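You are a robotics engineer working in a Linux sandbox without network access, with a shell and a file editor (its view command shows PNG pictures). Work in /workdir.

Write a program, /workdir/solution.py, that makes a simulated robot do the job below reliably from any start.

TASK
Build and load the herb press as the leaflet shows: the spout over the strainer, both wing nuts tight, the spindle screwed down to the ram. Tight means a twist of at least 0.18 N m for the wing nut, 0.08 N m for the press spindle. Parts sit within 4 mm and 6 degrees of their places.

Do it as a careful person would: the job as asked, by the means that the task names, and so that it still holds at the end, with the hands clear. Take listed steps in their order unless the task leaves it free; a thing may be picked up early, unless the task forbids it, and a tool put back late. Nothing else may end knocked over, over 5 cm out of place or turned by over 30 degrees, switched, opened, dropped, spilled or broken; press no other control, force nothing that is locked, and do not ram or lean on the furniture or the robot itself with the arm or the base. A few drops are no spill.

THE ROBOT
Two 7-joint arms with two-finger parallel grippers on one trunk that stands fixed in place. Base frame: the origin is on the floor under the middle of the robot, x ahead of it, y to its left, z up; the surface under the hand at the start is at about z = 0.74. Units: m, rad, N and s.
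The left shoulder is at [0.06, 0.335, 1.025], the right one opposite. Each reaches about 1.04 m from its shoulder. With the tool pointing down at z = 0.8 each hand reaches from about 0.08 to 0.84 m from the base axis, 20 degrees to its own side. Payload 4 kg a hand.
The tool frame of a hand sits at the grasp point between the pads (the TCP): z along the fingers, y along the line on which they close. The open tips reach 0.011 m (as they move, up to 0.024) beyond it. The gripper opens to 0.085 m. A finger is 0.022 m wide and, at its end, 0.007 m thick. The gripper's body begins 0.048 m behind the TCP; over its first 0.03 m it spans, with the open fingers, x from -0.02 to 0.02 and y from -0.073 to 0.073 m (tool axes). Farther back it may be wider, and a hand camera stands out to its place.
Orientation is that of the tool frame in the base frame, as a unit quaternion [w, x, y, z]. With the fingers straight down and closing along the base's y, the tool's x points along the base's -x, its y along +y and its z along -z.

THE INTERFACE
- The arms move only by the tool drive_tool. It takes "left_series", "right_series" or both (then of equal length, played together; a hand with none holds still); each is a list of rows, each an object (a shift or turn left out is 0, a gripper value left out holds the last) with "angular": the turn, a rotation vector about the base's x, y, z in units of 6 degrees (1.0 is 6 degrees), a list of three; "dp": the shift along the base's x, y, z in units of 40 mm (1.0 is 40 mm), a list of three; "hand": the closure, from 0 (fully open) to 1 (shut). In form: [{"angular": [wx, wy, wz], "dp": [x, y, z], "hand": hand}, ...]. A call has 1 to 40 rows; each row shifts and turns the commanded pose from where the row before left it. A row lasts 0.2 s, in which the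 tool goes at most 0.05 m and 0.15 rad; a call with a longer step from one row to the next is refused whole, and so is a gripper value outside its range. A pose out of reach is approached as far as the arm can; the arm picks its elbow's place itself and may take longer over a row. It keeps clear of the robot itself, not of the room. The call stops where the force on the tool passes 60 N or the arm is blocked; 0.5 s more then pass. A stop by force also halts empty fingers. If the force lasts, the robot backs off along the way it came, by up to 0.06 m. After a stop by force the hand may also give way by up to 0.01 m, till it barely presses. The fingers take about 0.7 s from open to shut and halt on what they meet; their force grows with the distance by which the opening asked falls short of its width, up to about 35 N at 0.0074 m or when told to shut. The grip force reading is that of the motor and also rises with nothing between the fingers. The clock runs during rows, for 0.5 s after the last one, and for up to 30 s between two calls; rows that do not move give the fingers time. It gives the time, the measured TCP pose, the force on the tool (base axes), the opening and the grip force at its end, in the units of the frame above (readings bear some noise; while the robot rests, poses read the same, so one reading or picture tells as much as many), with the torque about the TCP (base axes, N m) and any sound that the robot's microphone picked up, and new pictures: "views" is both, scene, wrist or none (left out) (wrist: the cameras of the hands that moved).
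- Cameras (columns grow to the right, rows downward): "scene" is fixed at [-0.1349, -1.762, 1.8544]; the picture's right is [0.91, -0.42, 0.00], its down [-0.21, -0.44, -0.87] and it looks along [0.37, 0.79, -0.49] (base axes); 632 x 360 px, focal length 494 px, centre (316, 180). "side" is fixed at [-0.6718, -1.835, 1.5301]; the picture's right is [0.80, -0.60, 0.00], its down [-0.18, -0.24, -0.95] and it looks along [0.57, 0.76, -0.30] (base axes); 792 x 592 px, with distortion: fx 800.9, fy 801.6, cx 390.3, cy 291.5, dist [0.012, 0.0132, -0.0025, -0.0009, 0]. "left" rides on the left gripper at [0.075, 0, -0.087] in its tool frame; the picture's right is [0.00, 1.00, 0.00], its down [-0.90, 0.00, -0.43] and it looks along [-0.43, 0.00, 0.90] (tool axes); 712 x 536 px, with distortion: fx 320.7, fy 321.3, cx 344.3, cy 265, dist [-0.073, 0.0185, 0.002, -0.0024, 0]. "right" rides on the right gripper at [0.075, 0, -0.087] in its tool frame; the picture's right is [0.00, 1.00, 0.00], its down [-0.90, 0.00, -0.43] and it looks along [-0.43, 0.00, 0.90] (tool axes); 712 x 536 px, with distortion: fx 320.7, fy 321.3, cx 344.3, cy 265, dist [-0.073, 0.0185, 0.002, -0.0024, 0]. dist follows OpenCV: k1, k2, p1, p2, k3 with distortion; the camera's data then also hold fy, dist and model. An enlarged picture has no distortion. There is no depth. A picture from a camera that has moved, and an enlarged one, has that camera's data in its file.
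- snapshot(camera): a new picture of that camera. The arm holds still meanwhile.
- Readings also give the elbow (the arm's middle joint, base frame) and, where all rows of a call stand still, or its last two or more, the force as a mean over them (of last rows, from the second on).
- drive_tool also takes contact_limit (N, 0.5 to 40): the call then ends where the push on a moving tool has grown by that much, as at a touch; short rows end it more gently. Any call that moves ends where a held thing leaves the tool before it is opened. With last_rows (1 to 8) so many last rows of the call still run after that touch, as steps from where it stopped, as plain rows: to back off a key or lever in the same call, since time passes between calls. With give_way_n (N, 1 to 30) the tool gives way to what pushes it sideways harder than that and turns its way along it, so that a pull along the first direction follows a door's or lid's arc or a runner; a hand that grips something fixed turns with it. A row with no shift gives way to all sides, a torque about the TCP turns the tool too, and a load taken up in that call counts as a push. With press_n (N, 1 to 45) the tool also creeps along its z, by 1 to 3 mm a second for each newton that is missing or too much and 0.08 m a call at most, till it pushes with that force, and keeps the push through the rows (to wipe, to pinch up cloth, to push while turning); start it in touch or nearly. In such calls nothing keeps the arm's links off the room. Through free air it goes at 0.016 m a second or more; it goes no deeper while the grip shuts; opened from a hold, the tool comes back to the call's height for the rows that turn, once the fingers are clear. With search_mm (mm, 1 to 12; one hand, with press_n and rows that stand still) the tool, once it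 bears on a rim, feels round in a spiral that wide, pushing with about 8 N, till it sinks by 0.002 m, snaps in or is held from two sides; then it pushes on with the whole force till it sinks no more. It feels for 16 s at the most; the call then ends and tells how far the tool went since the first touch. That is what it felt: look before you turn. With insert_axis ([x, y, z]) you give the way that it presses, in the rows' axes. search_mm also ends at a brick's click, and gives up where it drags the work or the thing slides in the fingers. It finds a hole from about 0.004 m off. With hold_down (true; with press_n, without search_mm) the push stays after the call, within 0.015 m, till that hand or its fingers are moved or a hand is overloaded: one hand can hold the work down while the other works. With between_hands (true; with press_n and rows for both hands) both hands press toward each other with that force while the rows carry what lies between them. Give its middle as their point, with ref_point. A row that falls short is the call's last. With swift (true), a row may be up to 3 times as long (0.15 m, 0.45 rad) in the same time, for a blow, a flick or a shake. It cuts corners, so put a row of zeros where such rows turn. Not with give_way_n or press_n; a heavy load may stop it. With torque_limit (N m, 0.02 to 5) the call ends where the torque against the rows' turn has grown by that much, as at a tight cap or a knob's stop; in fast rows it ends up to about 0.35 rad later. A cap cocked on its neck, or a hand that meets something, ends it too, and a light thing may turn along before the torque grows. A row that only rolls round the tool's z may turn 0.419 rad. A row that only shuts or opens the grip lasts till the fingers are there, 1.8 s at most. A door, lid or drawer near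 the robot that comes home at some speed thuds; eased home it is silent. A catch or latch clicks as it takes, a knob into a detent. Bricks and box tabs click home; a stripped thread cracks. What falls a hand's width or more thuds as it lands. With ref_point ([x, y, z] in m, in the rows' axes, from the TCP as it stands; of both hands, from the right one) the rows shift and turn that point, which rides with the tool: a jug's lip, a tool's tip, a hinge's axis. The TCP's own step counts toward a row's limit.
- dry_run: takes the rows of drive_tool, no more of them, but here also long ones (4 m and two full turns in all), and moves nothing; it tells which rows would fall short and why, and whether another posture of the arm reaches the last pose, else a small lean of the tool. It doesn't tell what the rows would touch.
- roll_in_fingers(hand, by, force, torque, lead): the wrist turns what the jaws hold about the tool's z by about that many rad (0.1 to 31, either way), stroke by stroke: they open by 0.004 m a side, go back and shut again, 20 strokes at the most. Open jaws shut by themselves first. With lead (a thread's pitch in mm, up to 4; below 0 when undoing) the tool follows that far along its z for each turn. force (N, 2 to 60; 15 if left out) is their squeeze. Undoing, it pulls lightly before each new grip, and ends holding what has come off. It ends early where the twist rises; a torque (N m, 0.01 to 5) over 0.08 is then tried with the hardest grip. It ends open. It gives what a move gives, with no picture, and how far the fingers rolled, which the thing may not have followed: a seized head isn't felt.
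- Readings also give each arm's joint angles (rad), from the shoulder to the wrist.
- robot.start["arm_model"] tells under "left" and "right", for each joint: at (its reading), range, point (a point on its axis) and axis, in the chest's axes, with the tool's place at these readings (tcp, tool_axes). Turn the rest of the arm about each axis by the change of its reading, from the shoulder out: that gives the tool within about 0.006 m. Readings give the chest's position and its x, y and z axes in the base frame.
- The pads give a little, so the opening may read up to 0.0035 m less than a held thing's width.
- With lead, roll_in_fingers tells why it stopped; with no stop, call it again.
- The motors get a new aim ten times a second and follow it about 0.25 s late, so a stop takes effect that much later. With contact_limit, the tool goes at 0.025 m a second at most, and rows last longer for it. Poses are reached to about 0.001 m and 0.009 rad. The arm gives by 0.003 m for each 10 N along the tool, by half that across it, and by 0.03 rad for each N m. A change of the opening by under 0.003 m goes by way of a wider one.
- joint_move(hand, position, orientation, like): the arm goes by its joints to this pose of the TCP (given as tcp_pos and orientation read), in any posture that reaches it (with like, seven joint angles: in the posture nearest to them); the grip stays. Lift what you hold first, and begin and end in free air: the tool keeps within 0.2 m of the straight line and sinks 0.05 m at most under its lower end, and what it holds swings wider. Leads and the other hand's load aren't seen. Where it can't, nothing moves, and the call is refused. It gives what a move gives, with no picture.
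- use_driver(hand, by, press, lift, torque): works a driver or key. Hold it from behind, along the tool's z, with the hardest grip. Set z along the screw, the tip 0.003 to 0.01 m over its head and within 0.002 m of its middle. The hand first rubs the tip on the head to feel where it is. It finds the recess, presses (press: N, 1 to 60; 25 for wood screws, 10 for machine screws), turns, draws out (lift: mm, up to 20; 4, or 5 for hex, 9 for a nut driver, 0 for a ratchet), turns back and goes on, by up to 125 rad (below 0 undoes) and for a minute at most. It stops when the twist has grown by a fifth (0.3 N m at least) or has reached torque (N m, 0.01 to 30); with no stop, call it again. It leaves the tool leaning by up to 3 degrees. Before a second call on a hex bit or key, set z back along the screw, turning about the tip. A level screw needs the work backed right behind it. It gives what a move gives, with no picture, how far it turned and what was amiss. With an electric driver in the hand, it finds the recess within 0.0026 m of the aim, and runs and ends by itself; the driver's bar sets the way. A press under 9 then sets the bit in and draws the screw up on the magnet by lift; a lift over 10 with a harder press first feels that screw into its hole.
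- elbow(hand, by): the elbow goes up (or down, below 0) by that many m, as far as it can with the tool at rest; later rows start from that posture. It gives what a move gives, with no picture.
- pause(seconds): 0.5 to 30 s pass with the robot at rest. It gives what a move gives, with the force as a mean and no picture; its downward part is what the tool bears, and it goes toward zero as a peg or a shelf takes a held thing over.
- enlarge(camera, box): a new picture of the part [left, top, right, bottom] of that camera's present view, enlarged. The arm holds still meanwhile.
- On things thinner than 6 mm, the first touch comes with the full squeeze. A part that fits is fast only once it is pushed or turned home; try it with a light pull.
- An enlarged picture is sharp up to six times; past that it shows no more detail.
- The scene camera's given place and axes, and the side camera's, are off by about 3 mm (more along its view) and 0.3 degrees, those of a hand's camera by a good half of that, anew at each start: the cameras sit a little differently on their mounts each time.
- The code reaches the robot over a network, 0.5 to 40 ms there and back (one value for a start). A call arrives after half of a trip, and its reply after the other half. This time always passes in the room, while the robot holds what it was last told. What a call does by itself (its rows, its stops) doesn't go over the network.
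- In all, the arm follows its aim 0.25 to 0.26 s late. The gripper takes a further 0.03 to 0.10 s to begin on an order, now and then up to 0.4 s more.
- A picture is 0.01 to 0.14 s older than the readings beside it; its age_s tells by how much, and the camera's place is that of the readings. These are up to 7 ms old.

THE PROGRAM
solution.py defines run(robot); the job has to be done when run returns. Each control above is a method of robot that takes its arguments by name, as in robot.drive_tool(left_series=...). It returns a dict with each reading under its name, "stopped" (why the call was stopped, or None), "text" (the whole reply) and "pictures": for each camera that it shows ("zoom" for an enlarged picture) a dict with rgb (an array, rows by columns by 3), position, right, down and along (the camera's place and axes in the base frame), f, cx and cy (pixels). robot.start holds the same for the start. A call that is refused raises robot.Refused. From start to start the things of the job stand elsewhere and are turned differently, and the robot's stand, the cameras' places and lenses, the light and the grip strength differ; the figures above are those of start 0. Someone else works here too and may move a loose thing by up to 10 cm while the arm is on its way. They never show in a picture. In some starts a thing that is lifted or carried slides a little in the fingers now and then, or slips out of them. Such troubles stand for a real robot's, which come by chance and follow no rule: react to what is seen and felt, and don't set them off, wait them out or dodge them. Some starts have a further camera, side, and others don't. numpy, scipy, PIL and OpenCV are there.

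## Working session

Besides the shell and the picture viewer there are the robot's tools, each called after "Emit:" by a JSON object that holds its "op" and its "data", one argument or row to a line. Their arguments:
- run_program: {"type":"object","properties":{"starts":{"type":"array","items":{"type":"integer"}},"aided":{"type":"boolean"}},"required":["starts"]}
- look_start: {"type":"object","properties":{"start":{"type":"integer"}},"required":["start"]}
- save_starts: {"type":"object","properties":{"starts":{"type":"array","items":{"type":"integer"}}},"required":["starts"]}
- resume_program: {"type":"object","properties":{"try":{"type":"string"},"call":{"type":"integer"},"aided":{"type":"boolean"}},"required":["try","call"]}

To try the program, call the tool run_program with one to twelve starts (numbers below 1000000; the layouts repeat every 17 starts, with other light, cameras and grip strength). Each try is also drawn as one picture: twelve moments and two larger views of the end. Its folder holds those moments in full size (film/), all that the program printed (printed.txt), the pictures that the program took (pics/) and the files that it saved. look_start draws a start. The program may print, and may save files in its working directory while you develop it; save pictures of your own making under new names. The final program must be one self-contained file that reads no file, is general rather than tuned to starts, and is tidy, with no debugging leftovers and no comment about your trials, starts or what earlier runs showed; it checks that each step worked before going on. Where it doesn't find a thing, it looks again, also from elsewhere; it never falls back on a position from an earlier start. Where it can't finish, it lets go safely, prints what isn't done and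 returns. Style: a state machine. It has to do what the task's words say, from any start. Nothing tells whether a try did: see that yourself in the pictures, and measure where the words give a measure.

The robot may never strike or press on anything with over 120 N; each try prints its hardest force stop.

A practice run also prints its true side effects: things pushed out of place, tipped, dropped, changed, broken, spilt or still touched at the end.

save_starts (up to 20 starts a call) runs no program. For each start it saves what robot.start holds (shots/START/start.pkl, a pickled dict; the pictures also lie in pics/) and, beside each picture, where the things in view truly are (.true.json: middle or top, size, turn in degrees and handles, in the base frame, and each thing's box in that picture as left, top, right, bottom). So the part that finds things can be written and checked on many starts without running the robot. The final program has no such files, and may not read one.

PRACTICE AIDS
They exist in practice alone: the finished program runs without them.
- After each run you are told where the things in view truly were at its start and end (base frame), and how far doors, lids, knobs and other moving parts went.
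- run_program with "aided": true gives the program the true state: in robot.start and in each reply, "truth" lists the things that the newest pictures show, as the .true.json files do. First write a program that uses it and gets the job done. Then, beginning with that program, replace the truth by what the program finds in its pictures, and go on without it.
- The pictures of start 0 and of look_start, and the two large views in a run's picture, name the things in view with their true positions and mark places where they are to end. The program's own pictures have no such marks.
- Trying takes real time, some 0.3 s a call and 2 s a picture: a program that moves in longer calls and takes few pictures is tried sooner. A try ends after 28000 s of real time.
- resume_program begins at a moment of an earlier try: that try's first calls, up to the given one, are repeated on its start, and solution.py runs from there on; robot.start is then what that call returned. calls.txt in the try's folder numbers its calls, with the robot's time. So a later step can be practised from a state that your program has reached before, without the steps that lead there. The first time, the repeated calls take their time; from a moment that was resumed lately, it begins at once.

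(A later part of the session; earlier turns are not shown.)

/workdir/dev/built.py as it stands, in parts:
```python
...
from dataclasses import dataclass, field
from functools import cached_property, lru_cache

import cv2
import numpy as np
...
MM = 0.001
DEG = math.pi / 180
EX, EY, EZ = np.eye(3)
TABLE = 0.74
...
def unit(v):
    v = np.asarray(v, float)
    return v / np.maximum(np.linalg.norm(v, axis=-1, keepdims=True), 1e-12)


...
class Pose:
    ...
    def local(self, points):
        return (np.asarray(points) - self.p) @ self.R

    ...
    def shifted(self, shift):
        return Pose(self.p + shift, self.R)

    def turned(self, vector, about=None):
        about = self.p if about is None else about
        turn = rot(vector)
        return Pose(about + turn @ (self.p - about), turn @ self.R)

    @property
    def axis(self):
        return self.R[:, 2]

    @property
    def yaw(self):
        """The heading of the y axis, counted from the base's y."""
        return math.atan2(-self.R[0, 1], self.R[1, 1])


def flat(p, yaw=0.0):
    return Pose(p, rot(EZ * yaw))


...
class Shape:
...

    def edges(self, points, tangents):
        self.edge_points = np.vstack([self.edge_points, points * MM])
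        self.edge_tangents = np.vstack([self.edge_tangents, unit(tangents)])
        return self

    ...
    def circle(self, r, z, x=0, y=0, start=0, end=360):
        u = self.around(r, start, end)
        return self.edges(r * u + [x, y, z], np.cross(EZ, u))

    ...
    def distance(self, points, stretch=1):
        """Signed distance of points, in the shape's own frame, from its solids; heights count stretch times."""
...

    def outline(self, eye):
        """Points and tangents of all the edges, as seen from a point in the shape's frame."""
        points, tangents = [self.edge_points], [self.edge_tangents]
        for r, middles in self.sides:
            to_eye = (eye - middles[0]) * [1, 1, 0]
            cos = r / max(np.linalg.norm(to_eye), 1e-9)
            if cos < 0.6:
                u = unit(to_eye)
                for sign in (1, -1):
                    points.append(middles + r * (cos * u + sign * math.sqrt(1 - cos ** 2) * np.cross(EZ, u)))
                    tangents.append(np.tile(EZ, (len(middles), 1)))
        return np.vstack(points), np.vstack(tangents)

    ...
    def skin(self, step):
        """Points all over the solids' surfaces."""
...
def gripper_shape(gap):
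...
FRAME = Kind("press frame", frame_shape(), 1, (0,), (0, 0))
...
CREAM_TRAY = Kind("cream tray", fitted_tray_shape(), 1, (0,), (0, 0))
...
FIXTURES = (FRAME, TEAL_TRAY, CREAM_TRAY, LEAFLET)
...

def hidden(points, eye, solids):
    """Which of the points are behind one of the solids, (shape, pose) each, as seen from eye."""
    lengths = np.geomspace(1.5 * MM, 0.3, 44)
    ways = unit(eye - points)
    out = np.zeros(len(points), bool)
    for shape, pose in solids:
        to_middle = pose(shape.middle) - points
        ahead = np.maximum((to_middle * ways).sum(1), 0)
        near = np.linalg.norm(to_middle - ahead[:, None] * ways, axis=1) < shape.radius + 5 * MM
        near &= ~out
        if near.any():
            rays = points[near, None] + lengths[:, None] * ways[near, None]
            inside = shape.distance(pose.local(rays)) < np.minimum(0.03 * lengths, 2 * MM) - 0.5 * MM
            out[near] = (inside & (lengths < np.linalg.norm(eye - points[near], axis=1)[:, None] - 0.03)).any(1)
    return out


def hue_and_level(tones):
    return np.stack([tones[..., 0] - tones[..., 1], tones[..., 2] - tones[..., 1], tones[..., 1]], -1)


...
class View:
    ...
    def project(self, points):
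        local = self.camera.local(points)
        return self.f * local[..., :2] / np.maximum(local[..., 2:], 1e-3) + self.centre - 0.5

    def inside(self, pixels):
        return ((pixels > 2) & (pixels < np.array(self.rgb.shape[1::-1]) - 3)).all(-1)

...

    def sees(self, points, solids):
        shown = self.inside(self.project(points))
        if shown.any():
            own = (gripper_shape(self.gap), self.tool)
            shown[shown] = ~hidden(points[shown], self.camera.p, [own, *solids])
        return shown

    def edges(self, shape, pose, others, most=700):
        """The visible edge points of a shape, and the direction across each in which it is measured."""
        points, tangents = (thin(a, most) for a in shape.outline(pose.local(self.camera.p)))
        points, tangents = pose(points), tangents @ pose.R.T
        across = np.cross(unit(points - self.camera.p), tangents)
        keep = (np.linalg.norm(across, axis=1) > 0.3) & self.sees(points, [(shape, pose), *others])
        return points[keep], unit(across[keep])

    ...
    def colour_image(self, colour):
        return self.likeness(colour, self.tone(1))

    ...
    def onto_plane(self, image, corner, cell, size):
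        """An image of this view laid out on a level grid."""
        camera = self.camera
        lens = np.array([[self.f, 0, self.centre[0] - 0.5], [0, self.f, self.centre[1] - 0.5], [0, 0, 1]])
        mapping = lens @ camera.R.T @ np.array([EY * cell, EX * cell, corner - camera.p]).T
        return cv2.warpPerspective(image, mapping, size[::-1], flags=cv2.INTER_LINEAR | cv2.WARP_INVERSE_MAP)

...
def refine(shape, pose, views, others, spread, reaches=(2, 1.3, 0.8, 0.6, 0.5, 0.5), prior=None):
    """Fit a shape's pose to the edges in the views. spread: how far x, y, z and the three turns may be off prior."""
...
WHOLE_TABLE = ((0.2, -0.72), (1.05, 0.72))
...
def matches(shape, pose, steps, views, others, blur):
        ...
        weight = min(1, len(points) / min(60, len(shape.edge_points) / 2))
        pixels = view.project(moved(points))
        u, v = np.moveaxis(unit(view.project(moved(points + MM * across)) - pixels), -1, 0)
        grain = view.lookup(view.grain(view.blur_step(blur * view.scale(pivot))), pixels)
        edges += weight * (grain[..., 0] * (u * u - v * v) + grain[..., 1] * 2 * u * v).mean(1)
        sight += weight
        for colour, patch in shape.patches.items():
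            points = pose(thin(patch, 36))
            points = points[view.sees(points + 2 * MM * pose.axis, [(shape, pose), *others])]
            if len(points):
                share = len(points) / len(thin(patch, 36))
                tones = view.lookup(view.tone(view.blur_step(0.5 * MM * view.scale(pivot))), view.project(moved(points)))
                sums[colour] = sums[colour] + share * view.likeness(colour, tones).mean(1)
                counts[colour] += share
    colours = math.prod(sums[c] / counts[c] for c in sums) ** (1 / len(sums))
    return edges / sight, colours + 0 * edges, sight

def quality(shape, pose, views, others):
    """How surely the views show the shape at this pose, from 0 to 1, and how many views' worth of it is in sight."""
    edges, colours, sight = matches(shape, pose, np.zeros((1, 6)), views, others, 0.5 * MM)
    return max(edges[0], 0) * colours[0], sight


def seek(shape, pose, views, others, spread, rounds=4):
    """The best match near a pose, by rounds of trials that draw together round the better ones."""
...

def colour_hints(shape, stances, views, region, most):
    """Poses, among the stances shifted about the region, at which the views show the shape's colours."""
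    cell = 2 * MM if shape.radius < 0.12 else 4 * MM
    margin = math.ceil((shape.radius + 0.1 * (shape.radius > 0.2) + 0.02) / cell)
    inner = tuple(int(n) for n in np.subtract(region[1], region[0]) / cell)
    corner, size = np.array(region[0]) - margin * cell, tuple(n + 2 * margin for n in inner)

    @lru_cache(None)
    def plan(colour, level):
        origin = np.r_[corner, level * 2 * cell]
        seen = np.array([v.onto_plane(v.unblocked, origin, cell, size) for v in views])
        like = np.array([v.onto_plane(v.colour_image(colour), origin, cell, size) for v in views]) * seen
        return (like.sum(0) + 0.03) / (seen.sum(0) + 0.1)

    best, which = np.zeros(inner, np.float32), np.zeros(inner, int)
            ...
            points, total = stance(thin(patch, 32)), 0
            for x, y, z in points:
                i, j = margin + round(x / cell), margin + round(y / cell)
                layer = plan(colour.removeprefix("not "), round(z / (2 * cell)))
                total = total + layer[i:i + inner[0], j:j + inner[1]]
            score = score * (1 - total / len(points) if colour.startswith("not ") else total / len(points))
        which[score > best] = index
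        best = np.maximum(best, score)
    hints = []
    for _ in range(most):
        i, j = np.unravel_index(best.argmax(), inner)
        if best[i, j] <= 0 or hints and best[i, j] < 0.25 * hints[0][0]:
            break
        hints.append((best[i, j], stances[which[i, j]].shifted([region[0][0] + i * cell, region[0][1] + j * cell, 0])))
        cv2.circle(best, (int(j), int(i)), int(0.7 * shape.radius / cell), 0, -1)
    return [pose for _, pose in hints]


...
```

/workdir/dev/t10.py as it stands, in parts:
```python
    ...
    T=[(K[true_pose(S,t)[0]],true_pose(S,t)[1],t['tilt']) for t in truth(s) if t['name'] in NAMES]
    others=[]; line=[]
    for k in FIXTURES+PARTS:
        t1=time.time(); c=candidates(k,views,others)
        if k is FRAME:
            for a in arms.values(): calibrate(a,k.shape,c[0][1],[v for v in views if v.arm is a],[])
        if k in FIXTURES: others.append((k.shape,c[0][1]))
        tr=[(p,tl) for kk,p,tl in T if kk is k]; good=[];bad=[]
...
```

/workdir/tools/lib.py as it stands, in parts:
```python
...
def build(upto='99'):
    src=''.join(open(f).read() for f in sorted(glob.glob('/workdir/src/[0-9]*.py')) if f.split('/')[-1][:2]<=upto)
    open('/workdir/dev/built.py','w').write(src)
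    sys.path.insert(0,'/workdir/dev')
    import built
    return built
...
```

```bash
cd /workdir && python3 - <<'E'
def edit(f,*pairs):
    p=open(f).read()
    for a,b in zip(pairs[::2],pairs[1::2]):
        assert p.count(a)==1,(f,a,p.count(a))
        p=p.replace(a,b)
    open(f,'w').write(p)
open('tools/ed.py','w').write('''def edit(f,*pairs):
    f='/workdir/src/'+f if '/' not in f else f
    p=open(f).read()
    for a,b in zip(pairs[::2],pairs[1::2]):
        assert p.count(a)==1,(f,a,p.count(a))
        p=p.replace(a,b)
    open(f,'w').write(p)
def between(f,a,b,new):
    f='/workdir/src/'+f if '/' not in f else f
    p=open(f).read(); assert p.count(a)==1,(a,p.count(a)); i=p.index(a); j=p.index(b,i+len(a)) if b else len(p)
    open(f,'w').write(p[:i]+new+p[j:])
''')
import sys; sys.path.insert(0,'tools')
from ed import *
edit('20_shapes.py','''    def outline(self, eye):''','''    def blocks(self, points, eye, grow):
        """Which of the lines from the points to the eye pass through the solids, made wider by grow."""
        ways = (eye - points + 1e-9)[:, None]
        starts = points[:, None] + 1 * MM * unit(ways)
        hit = np.zeros(len(points), bool)
        if self.boxes:
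            low, high = np.moveaxis(self.boxes, 1, 0) + np.outer([-1, 1], [grow, grow, -0.5 * MM])[:, None]
            a, b = (low - starts) / ways, (high - starts) / ways
            hit |= (np.maximum(np.minimum(a, b).max(2), 0) < np.minimum(np.maximum(a, b).min(2), 0.9)).any(1)
        if self.tubes:
            outer, inner, z0, z1, x, y = np.transpose(self.tubes)
            a, b = ((z - starts[..., 2]) / ways[..., 2] for z in (z0 + 0.5 * MM, z1 - 0.5 * MM))
            first, last = np.maximum(np.minimum(a, b), 0), np.minimum(np.maximum(a, b), 0.9)
            x, y, u, v = starts[..., 0] - x, starts[..., 1] - y, ways[..., 0], ways[..., 1]
            nearest = np.clip(-(x * u + y * v) / (u * u + v * v), first, last)
            r_first, r_near, r_last = (np.hypot(x + t * u, y + t * v) for t in (first, nearest, last))
            hit |= ((first < last) & (r_near < outer + grow) & (np.maximum(r_first, r_last) > inner - grow)).any(1)
        return hit

    def outline(self, eye):''')
between('40_view.py','def hidden(','def hue_and_level','')
between('40_view.py','    def sees(','    def edges(','''    def sees(self, points, shape, pose, others):
        """Which points of a shape are in the picture and not behind itself, the hand or other things."""
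        shown = self.inside(self.project(points))
        eye = self.camera.p
        solids = [(shape, pose, -0.5 * MM), (gripper_shape(self.gap), self.tool, 1 * MM)]
        for other, place in others:
            way, off = eye - pose(shape.middle), place(other.middle) - pose(shape.middle)
            if np.linalg.norm(off - way * np.clip(off @ way / (way @ way), 0, 1)) < shape.radius + other.radius:
                solids.append((other, place, 0.8 * MM))
        for solid, place, grow in solids:
            shown[shown] = ~solid.blocks(place.local(points[shown]), place.local(eye), grow)
        return shown

''')
edit('40_view.py','self.sees(points, [(shape, pose), *others])','self.sees(points, shape, pose, others)','''    @property
    def camera(self):
        return self.nominal @ self.arm.mount_error
''','''    @property
    def camera(self):
        return self.corrected(self.arm.mount_error)

    @lru_cache(64)
    def corrected(self, error):
        return self.nominal @ error
''')
edit('45_search.py','view.sees(points + 2 * MM * pose.axis, [(shape, pose), *others])','view.sees(points + 2 * MM * pose.axis, shape, pose, others)',
'def colour_hints(shape, stances, views, region, most):','''def plan_of(views, colour, corner, cell, size):
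    """How much each cell of a level grid has the colour, over the views that show it."""
    seen = np.array([view.onto_plane(view.unblocked, corner, cell, size) for view in views])
    like = np.array([view.onto_plane(view.colour_image(colour), corner, cell, size) for view in views])
    return ((like * seen).sum(0) + 0.03) / (seen.sum(0) + 0.1)


def table_outline(views):
    """The corners of the part of the table that the views show."""
    cell, corner = 5 * MM, np.array([0.15, -0.85, TABLE])
    wood = (plan_of(views, "wood", corner, cell, (200, 340)) > 0.55).astype(np.uint8)
    cells = np.argwhere(cv2.morphologyEx(wood, cv2.MORPH_OPEN, np.ones((4, 4))))
    return cv2.convexHull((corner[:2] + cells * cell).astype(np.float32))[:, 0]


def within(outline, points):
    """How far points lie inside a convex outline."""
    inward = unit(np.roll(outline, -1, 0) - outline) @ np.array([[0, 1], [-1, 0]])
    return (points[..., :2] @ inward.T - (outline * inward).sum(1)).min(-1)


def colour_hints(shape, stances, views, region, allowed):''',
'''        origin = np.r_[corner, level * 2 * cell]
        seen = np.array([v.onto_plane(v.unblocked, origin, cell, size) for v in views])
        like = np.array([v.onto_plane(v.colour_image(colour), origin, cell, size) for v in views]) * seen
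        return (like.sum(0) + 0.03) / (seen.sum(0) + 0.1)
''','''        return plan_of(views, colour, np.r_[corner, level * 2 * cell], cell, size)
''')
between('45_search.py','    hints = []\n',None,'''    floor = 0.05 * best.max()
    for _ in range(150):
        i, j = np.unravel_index(best.argmax(), inner)
        if best[i, j] <= floor:
            return
        pose = stances[which[i, j]].shifted([region[0][0] + i * cell, region[0][1] + j * cell, 0])
        if allowed(pose):
            floor = max(floor, 0.2 * best[i, j])
            yield pose
        cv2.circle(best, (int(j), int(i)), int(0.9 * shape.radius / cell), 0, -1)


def overlap(shape, pose, others):
    """The share of a shape that lies inside other things."""
    points = pose(shape.skin(shape.radius / 6))
    near = [(other, place) for other, place in others
            if np.linalg.norm(place(other.middle) - pose(shape.middle)) < shape.radius + other.radius]
    return max([(other.distance(place.local(points)) < 0).mean() for other, place in near], default=0)


def candidates(kind, views, others, table, region=WHOLE_TABLE):
    """Places where a thing of this kind may stand upright or nearly so, as (quality, pose), the best first."""
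    shape = kind.shape
    turn = 2 * math.pi / kind.fold if kind.fold else 0
    count = max(1, round(turn / np.clip(0.012 / shape.radius, 4 * DEG, 15 * DEG)))
    stances = [flat(EZ * (TABLE + z * MM), turn * i / count) for z in kind.heights for i in range(count)]

    def allowed(pose):
        on_table = within(table, pose.p) > -0.01
        return on_table and (kind in FIXTURES or overlap(shape, pose.shifted(6 * MM * EZ), others) < 0.6)

    hints = list(islice(colour_hints(shape, stances, views, region, allowed), 1 if kind in FIXTURES else 4 * kind.count))
    if kind in (FRAME, CREAM_TRAY):
        hints += [pose.turned(EZ * math.pi) for pose in hints]
    rise, lean = kind.slack[0] * MM + 1e-5, kind.slack[1] * DEG + 1e-5
    shift = 6 * MM if kind in FIXTURES else 3 * MM
    spread = np.array([shift, shift, rise, lean, lean, 0.6 * turn / count + 1e-5])
    found = []
    for hint in hints:
        near = [v for v in views if v.inside(v.project(hint(shape.skin(0.02)))).mean() > 0.3]
        pose = refine(shape, seek(shape, hint, near, others, spread), near, others, spread, (1.5, 1, 0.8, 0.8))
        merit, sight = quality(shape, pose, near, others)
        if kind in FIXTURES or overlap(shape, pose.shifted(3 * MM * EZ), others) < 0.3:
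            found.append((merit * min(1, sight), pose))
    return sorted(found, key=lambda entry: -entry[0])
''')
edit('10_geom.py','from functools import cached_property, lru_cache\n','from functools import cached_property, lru_cache\nfrom itertools import islice\n')
edit('/workdir/dev/t10.py',"    others=[]; line=[]","    others=[]; line=[]; table=table_outline(views)","candidates(k,views,others)","candidates(k,views,others,table)","if k in FIXTURES: others.append((k.shape,c[0][1]))","others+=[(k.shape,p) for q,p in c[:k.count]]")
edit('/workdir/tools/lib.py',"    open('/workdir/dev/built.py','w').write(src)\n","    import os\n    if not os.path.exists('/workdir/dev/built.py') or open('/workdir/dev/built.py').read()!=src: open('/workdir/dev/built.py','w').write(src)\n")
E
export OMP_NUM_THREADS=1 OPENBLAS_NUM_THREADS=1
python3 dev/t10.py 0 1 2 3 4 5 6 7 > /tmp/o1 2>&1 & sleep 2; python3 dev/t10.py 8 9 10 11 12 13 15 16 > /tmp/o2 2>&1; wait; cat /tmp/o1 /tmp/o2 | sed -E 's/\(([0-9.]+) z[^)]*\)/(\1)/g'
```

```text
0 38s frame 0.41(1.7) x0.06[59. -6.]89; tray 0.67(1.9); tray 0.68(1.3) x0.58[ 54. -36.]90; leaflet  x0.60[ 82. -32.]-80; cup 0.64(0.9) x0.13[59. 32.]-0; strainer 0.52(0.9) x0.00[105. -21.]0; pan 0.69(0.7) x0.00[105. -25.]-11; disc 0.70(1.4) x0.14[ 60. -57.]0; bag 0.52(0.9) x0.04[103. -67.]-0; basket 0.32(2.4) x0.06[77.  7.]0; ram 0.55(0.7) x0.14[44. 11.]0; beam 0.57(0.7) x0.01[42. -2.]8; collar 0.63(0.6) 0.52(0.4) x0.04[ 62. -36.]0; nut 0.41(0.2) MISS x0.17[58. 34.]49; spindle 0.57(1.1) x0.05[62. 32.]0
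1 37s frame 0.42(0.8) x0.07[42. -2.]168; tray 0.75(1.4); tray 0.58(1.5) x0.54[ 49. -27.]90; leaflet  x0.52[ 76. -14.]-105; cup 0.58(1.9) x0.16[48. 37.]-0; strainer 0.56(1.5); pan 0.67(0.7) x0.00[103. -15.]-126; disc 0.71(1.7) x0.08[ 51. -46.]0; bag 0.52(1.6) x0.09[53. 53.]-0; basket 0.33(1.6) x0.02[97. 13.]0; ram 0.41(1.5) x0.13[63. 14.]-0; beam 0.63(1.1); collar 0.62(1.7) 0.58(1.6) x0.07[73. 19.]0; nut 0.33(1.0) MISS x0.12[ 75. -19.]79; spindle 0.60(1.7) x0.18[39. 11.]-0
2 33s frame 0.40(1.0) x0.09[57.  5.]-37; tray 0.76(0.9); tray 0.67(1.3) x0.59[ 49. -26.]90; leaflet  x0.54[ 74. -13.]-94; cup 0.67(1.9) x0.12[47. 31.]0; strainer 0.62(0.9); pan 0.70(1.4) x0.05[32. -1.]-102; disc 0.80(0.3) x0.10[ 51. -30.]-0; bag 0.70(0.7) x0.13[39. 43.]-0; basket 0.27(1.1) x0.04[42. -9.]-0; ram 0.43(1.0) x0.19[35.  0.]0; beam 0.73(1.0) x0.06[37.  5.]-9; collar 0.66(1.0) 0.60(1.2) x0.09[36. 17.]0; nut 0.35(0.9) MISS x0.18[ 75. -12.]97; spindle 0.59(1.0) x0.48[41. 53.]0
3 36s frame 0.38(2.8) x0.08[ 64. -11.]-68; tray 0.59(1.1); tray 0.68(1.2) x0.55[ 52. -43.]92; leaflet  x0.65[ 83. -28.]-101; cup 0.67(0.9) x0.18[105.  -9.]0; strainer 0.67(0.6); pan 0.63(1.3) x0.00[ 35. -45.]-167; disc 0.65(0.7) x0.13[ 46. -26.]-0; bag 0.72(1.3) x0.01[ 92. -67.]0; basket 0.37(1.2) x0.09[101.  -4.]-0; ram 0.42(0.2) x0.18[44. 22.]-0; beam 0.68(1.0); collar 0.63(0.8) 0.62(0.4) x0.11[42.  5.]0; nut 0.36(0.1) 0.31(0.7) x0.14[ 82. -33.]71; spindle 0.64(1.0) x0.07[49. 10.]0
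4 40s frame 0.46(0.8) x0.07[54.  3.]-93; tray 0.56(2.2); tray 0.61(0.6) x0.55[ 50. -31.]90; leaflet  x0.57[ 78. -24.]-86; cup 0.72(1.4) x0.15[58. 34.]0; strainer 0.65(0.7) x0.00[104. -10.]0; pan 0.69(0.7) x0.00[104. -26.]79; disc 0.71(0.5) x0.14[62. 29.]0; bag 0.56(1.1) x0.07[39.  5.]0; basket 0.27(0.5) x0.06[ 67. -23.]0; ram 0.51(0.7) x0.13[42. 29.]0; beam 0.64(0.5) x0.02[38. -6.]24; collar 0.69(0.1) 0.64(0.2) x0.08[37. -8.]-0; nut  MISS x0.11[ 66. -17.]64; spindle 0.57(0.6) x0.17[40. 40.]-0
5 33s frame 0.44(1.3) x0.07[58.  3.]-100; tray 0.66(0.4); tray 0.63(0.7) x0.49[ 64. -31.]90; leaflet  x0.52[ 91. -25.]-96; cup 0.66(1.2) x0.16[62. 39.]-0; strainer 0.53(1.2) x0.07[78. -3.]-0; pan 0.65(0.8) x0.13[72. 41.]-103; disc 0.71(1.1) x0.12[ 88. -17.]-0; bag 0.44(0.1) x0.08[ 61. -47.]-1; basket 0.33(0.2) x0.03[ 77. -12.]0; ram 0.54(0.3) x0.09[60. 25.]-0; beam 0.63(0.1) x0.10[ 66. -12.]128; collar 0.69(0.2) 0.61(0.4) x0.10[81.  4.]-0; nut  MISS x0.12[ 92. -19.]91; spindle 0.51(0.3) x0.11[62. 37.]-0
6 27s frame 0.38(0.7) x0.07[61. -5.]-97; tray 0.71(1.7); tray 0.54(1.5) x0.48[ 54. -32.]90; leaflet  x0.59[ 78. -21.]-91; cup 0.67(0.3) x0.12[56. 32.]0; strainer 0.61(1.0) x0.00[104. -40.]-0; pan 0.70(0.5) x0.00[103. -23.]-68; disc 0.67(0.7) x0.07[41. -9.]-0; bag 0.70(1.8); basket 0.34(1.3) x0.05[86.  5.]-0; ram 0.42(1.1) x0.14[45.  1.]-0; beam 0.61(1.0) x0.01[62. 12.]103; collar 0.59(0.8) 0.57(0.9) x0.10[60. 13.]0; nut 0.32(1.1) MISS x0.11[ 79. -22.]77; spindle 0.65(0.9) x0.14[47. 27.]-0
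7 33s frame 0.44(0.9) x0.07[63. -1.]86; tray 0.62(0.4); tray 0.59(1.2) x0.46[ 60. -31.]90; leaflet  x0.66[ 87. -20.]-94; cup 0.70(0.2) x0.11[65. 35.]-0; strainer 0.56(0.6); pan 0.60(1.5) x0.05[61. 39.]39; disc 0.73(0.9) x0.13[ 75. -21.]0; bag 0.41(0.6) x0.10[80. 10.]-0; basket 0.27(2.5) x0.04[42. -9.]-0; ram 0.47(0.5) x0.26[57. 40.]0; beam 0.68(0.3) x0.00[64. 16.]63; collar 0.68(0.8) 0.68(0.9) x0.14[66. 16.]-0; nut  MISS x0.12[ 87. -20.]82; spindle 0.52(0.6) x0.21[44. 11.]-0
8 40s frame 0.41(1.5) x0.06[62.  2.]87; tray  x0.70[50. 37.]93; tray 0.60(1.4) x0.52[ 52. -26.]91; leaflet  x0.62[ 78. -11.]-96; cup 0.70(2.1) x0.15[51. 46.]0; strainer 0.56(1.7); pan 0.68(1.9) x0.06[106. -31.]17; disc 0.53(1.2) x0.03[ 64. -21.]0; bag 0.54(1.8) x0.08[40. 15.]-0; basket 0.27(1.3) x0.05[97. 15.]-0; ram 0.42(1.2) x0.17[55. 30.]0; beam 0.65(1.5) x0.09[49. -8.]17; collar 0.68(1.6) 0.59(1.4) 0.25(4.5) x0.14[69. 20.]-0; nut  MISS x0.14[ 78. -15.]91; spindle 0.51(1.2) x0.18[30. 14.]-0
9 39s frame 0.34(0.7) x0.07[63. -1.]90; tray 0.62(0.8); tray 0.60(1.0) x0.52[ 59. -31.]90; leaflet  x0.66[ 88. -21.]-79; cup 0.67(0.4) x0.11[68. 36.]0; strainer 0.65(0.5); pan 0.69(1.3) x0.03[ 98. -60.]-69; disc 0.71(0.6) x0.12[ 81. -33.]-0; bag 0.55(0.8) x0.08[62. 16.]-0; basket 0.38(0.4) x0.02[94. 29.]0; ram 0.51(0.6) x0.17[47.  3.]0; beam 0.65(1.0) x0.02[63. 15.]53; collar 0.71(0.3) 0.60(1.4) x0.08[52. 48.]-0; nut 0.44(0.1) MISS x0.13[ 87. -13.]115; spindle 0.61(0.7) x0.10[ 91. -33.]0
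10 34s frame 0.44(1.1) x0.07[53. -3.]25; tray 0.58(1.0); tray 0.71(0.4) x0.62[ 45. -36.]90; leaflet  x0.53[ 70. -21.]-95; cup 0.70(0.9) x0.36[ 45. -51.]-0; strainer 0.61(0.9); pan 0.67(1.3) x0.00[93. -7.]-119; disc 0.69(0.8) x0.06[ 64. -40.]0; bag 0.52(1.2) x0.00[ 95. -65.]0; basket 0.32(0.8) x0.05[88.  7.]0; ram 0.54(2.5) x0.06[51. 30.]-0; beam 0.66(1.1); collar 0.63(0.8) 0.63(0.8) x0.06[33. 11.]0; nut  MISS x0.17[103.  51.]124; spindle 0.55(0.7) x0.21[33. 30.]-0
11 40s frame 0.46(0.5) x0.07[57. -2.]84; tray 0.67(2.7); tray 0.56(1.5) x0.53[ 53. -32.]90; leaflet  x0.58[ 82. -26.]-76; cup 0.67(0.9) x0.11[51. 41.]-0; strainer 0.60(1.7) x0.00[105. -12.]0; pan 0.68(1.0) x0.00[103. -24.]5; disc 0.73(2.0) x0.06[ 62. -35.]0; bag 0.74(2.3) x0.12[ 46. -41.]0; basket 0.31(2.4) x0.06[ 68. -17.]0; ram 0.41(1.4) x0.25[40.  8.]0; beam 0.65(0.9) x0.10[ 48. -17.]97; collar 0.64(1.0) 0.59(1.2) x0.07[38. 18.]0; nut 0.41(1.9) MISS x0.16[51. 38.]118; spindle 0.60(0.7) x0.08[68. 21.]-0
12 35s frame 0.34(0.9) x0.07[51. -8.]98; tray 0.61(0.5); tray 0.63(0.6) x0.54[ 47. -38.]93; leaflet  x0.52[ 71. -32.]-86; cup 0.60(0.6) x0.13[104.  52.]-0; strainer 0.58(0.3) x0.00[105. -20.]0; pan 0.66(0.8) x0.23[106.  50.]147; disc 0.75(1.0) x0.09[ 69. -50.]-0; bag 0.57(1.4) x0.09[ 44. -45.]-0; basket 0.27(0.5) x0.04[ 38. -23.]-0; ram 0.58(0.9) x0.21[105.  53.]0; beam 0.56(0.3) x0.03[36.  7.]133; collar 0.68(1.0) 0.58(0.2) 0.53(2.5) x0.06[35. 23.]0; nut 0.43(1.0) MISS x0.08[104.  51.]114; spindle 0.54(0.5) x0.17[42. 32.]0
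13 32s frame 0.44(2.2) x0.05[54. 12.]-88; tray 0.71(1.1); tray 0.67(1.1) x0.52[ 59. -21.]90; leaflet  x0.65[ 87. -11.]-91; cup 0.57(1.8) x0.18[66. 44.]0; strainer 0.57(1.4) x0.00[94. 67.]0; pan 0.62(1.8) x0.01[ 38. -49.]-80; disc 0.74(1.1) x0.11[70. 50.]-0; bag 0.50(1.2) x0.02[93. 66.]-0; basket 0.29(0.9) x0.05[98. 13.]0; ram 0.53(1.1) x0.08[68. 41.]-0; beam 0.69(1.3) x0.11[66. 13.]144; collar 0.65(1.3) 0.62(1.1) 0.60(1.7) x0.03[56. 32.]0; nut  MISS x0.12[ 88. -20.]70; spindle 0.60(0.8) x0.16[50. 56.]0
15 26s frame 0.37(2.0) x0.06[ 57. -11.]89; tray 0.75(1.8); tray 0.60(1.5) x0.52[ 54. -41.]90; leaflet  x0.64[ 83. -26.]-97; cup 0.68(1.5) x0.12[54. 23.]0; strainer 0.55(1.4) x0.00[105. -12.]0; pan 0.68(1.0) x0.00[105. -22.]-11; disc 0.70(0.6) x0.06[ 66. -38.]-0; bag 0.58(2.1) x0.00[ 93. -66.]-0; basket 0.30(0.8) x0.05[ 69. -11.]-0; ram 0.52(0.9) x0.22[41.  2.]0; beam 0.62(1.0); collar 0.65(0.8) 0.59(1.0) 0.29(6.7) x0.07[ 52. -51.]-0; nut 0.34(0.9) MISS x0.09[ 85. -13.]82; spindle 0.61(0.7) x0.09[69.  0.]0
16 28s frame 0.39(1.5) x0.05[58.  6.]178; tray 0.68(0.5); tray 0.58(0.6) x0.53[ 49. -26.]90; leaflet  x0.60[ 76. -17.]-88; cup 0.63(0.9) x0.13[ 77. -24.]0; strainer 0.59(1.4); pan 0.65(1.1) x0.00[99. -5.]-52; disc 0.73(1.1) x0.08[ 47. -13.]-0; bag 0.47(0.6) x0.14[ 44. -38.]0; basket 0.31(1.5) x0.17[41. 51.]-0; ram 0.39(0.4) x0.29[31. 13.]-0; beam 0.61(0.7); collar 0.67(0.9) 0.55(0.8) x0.18[44. 52.]0; nut 0.35(0.8) MISS x0.10[ 77. -16.]95; spindle 0.59(1.0) x0.17[40. 13.]-0
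```

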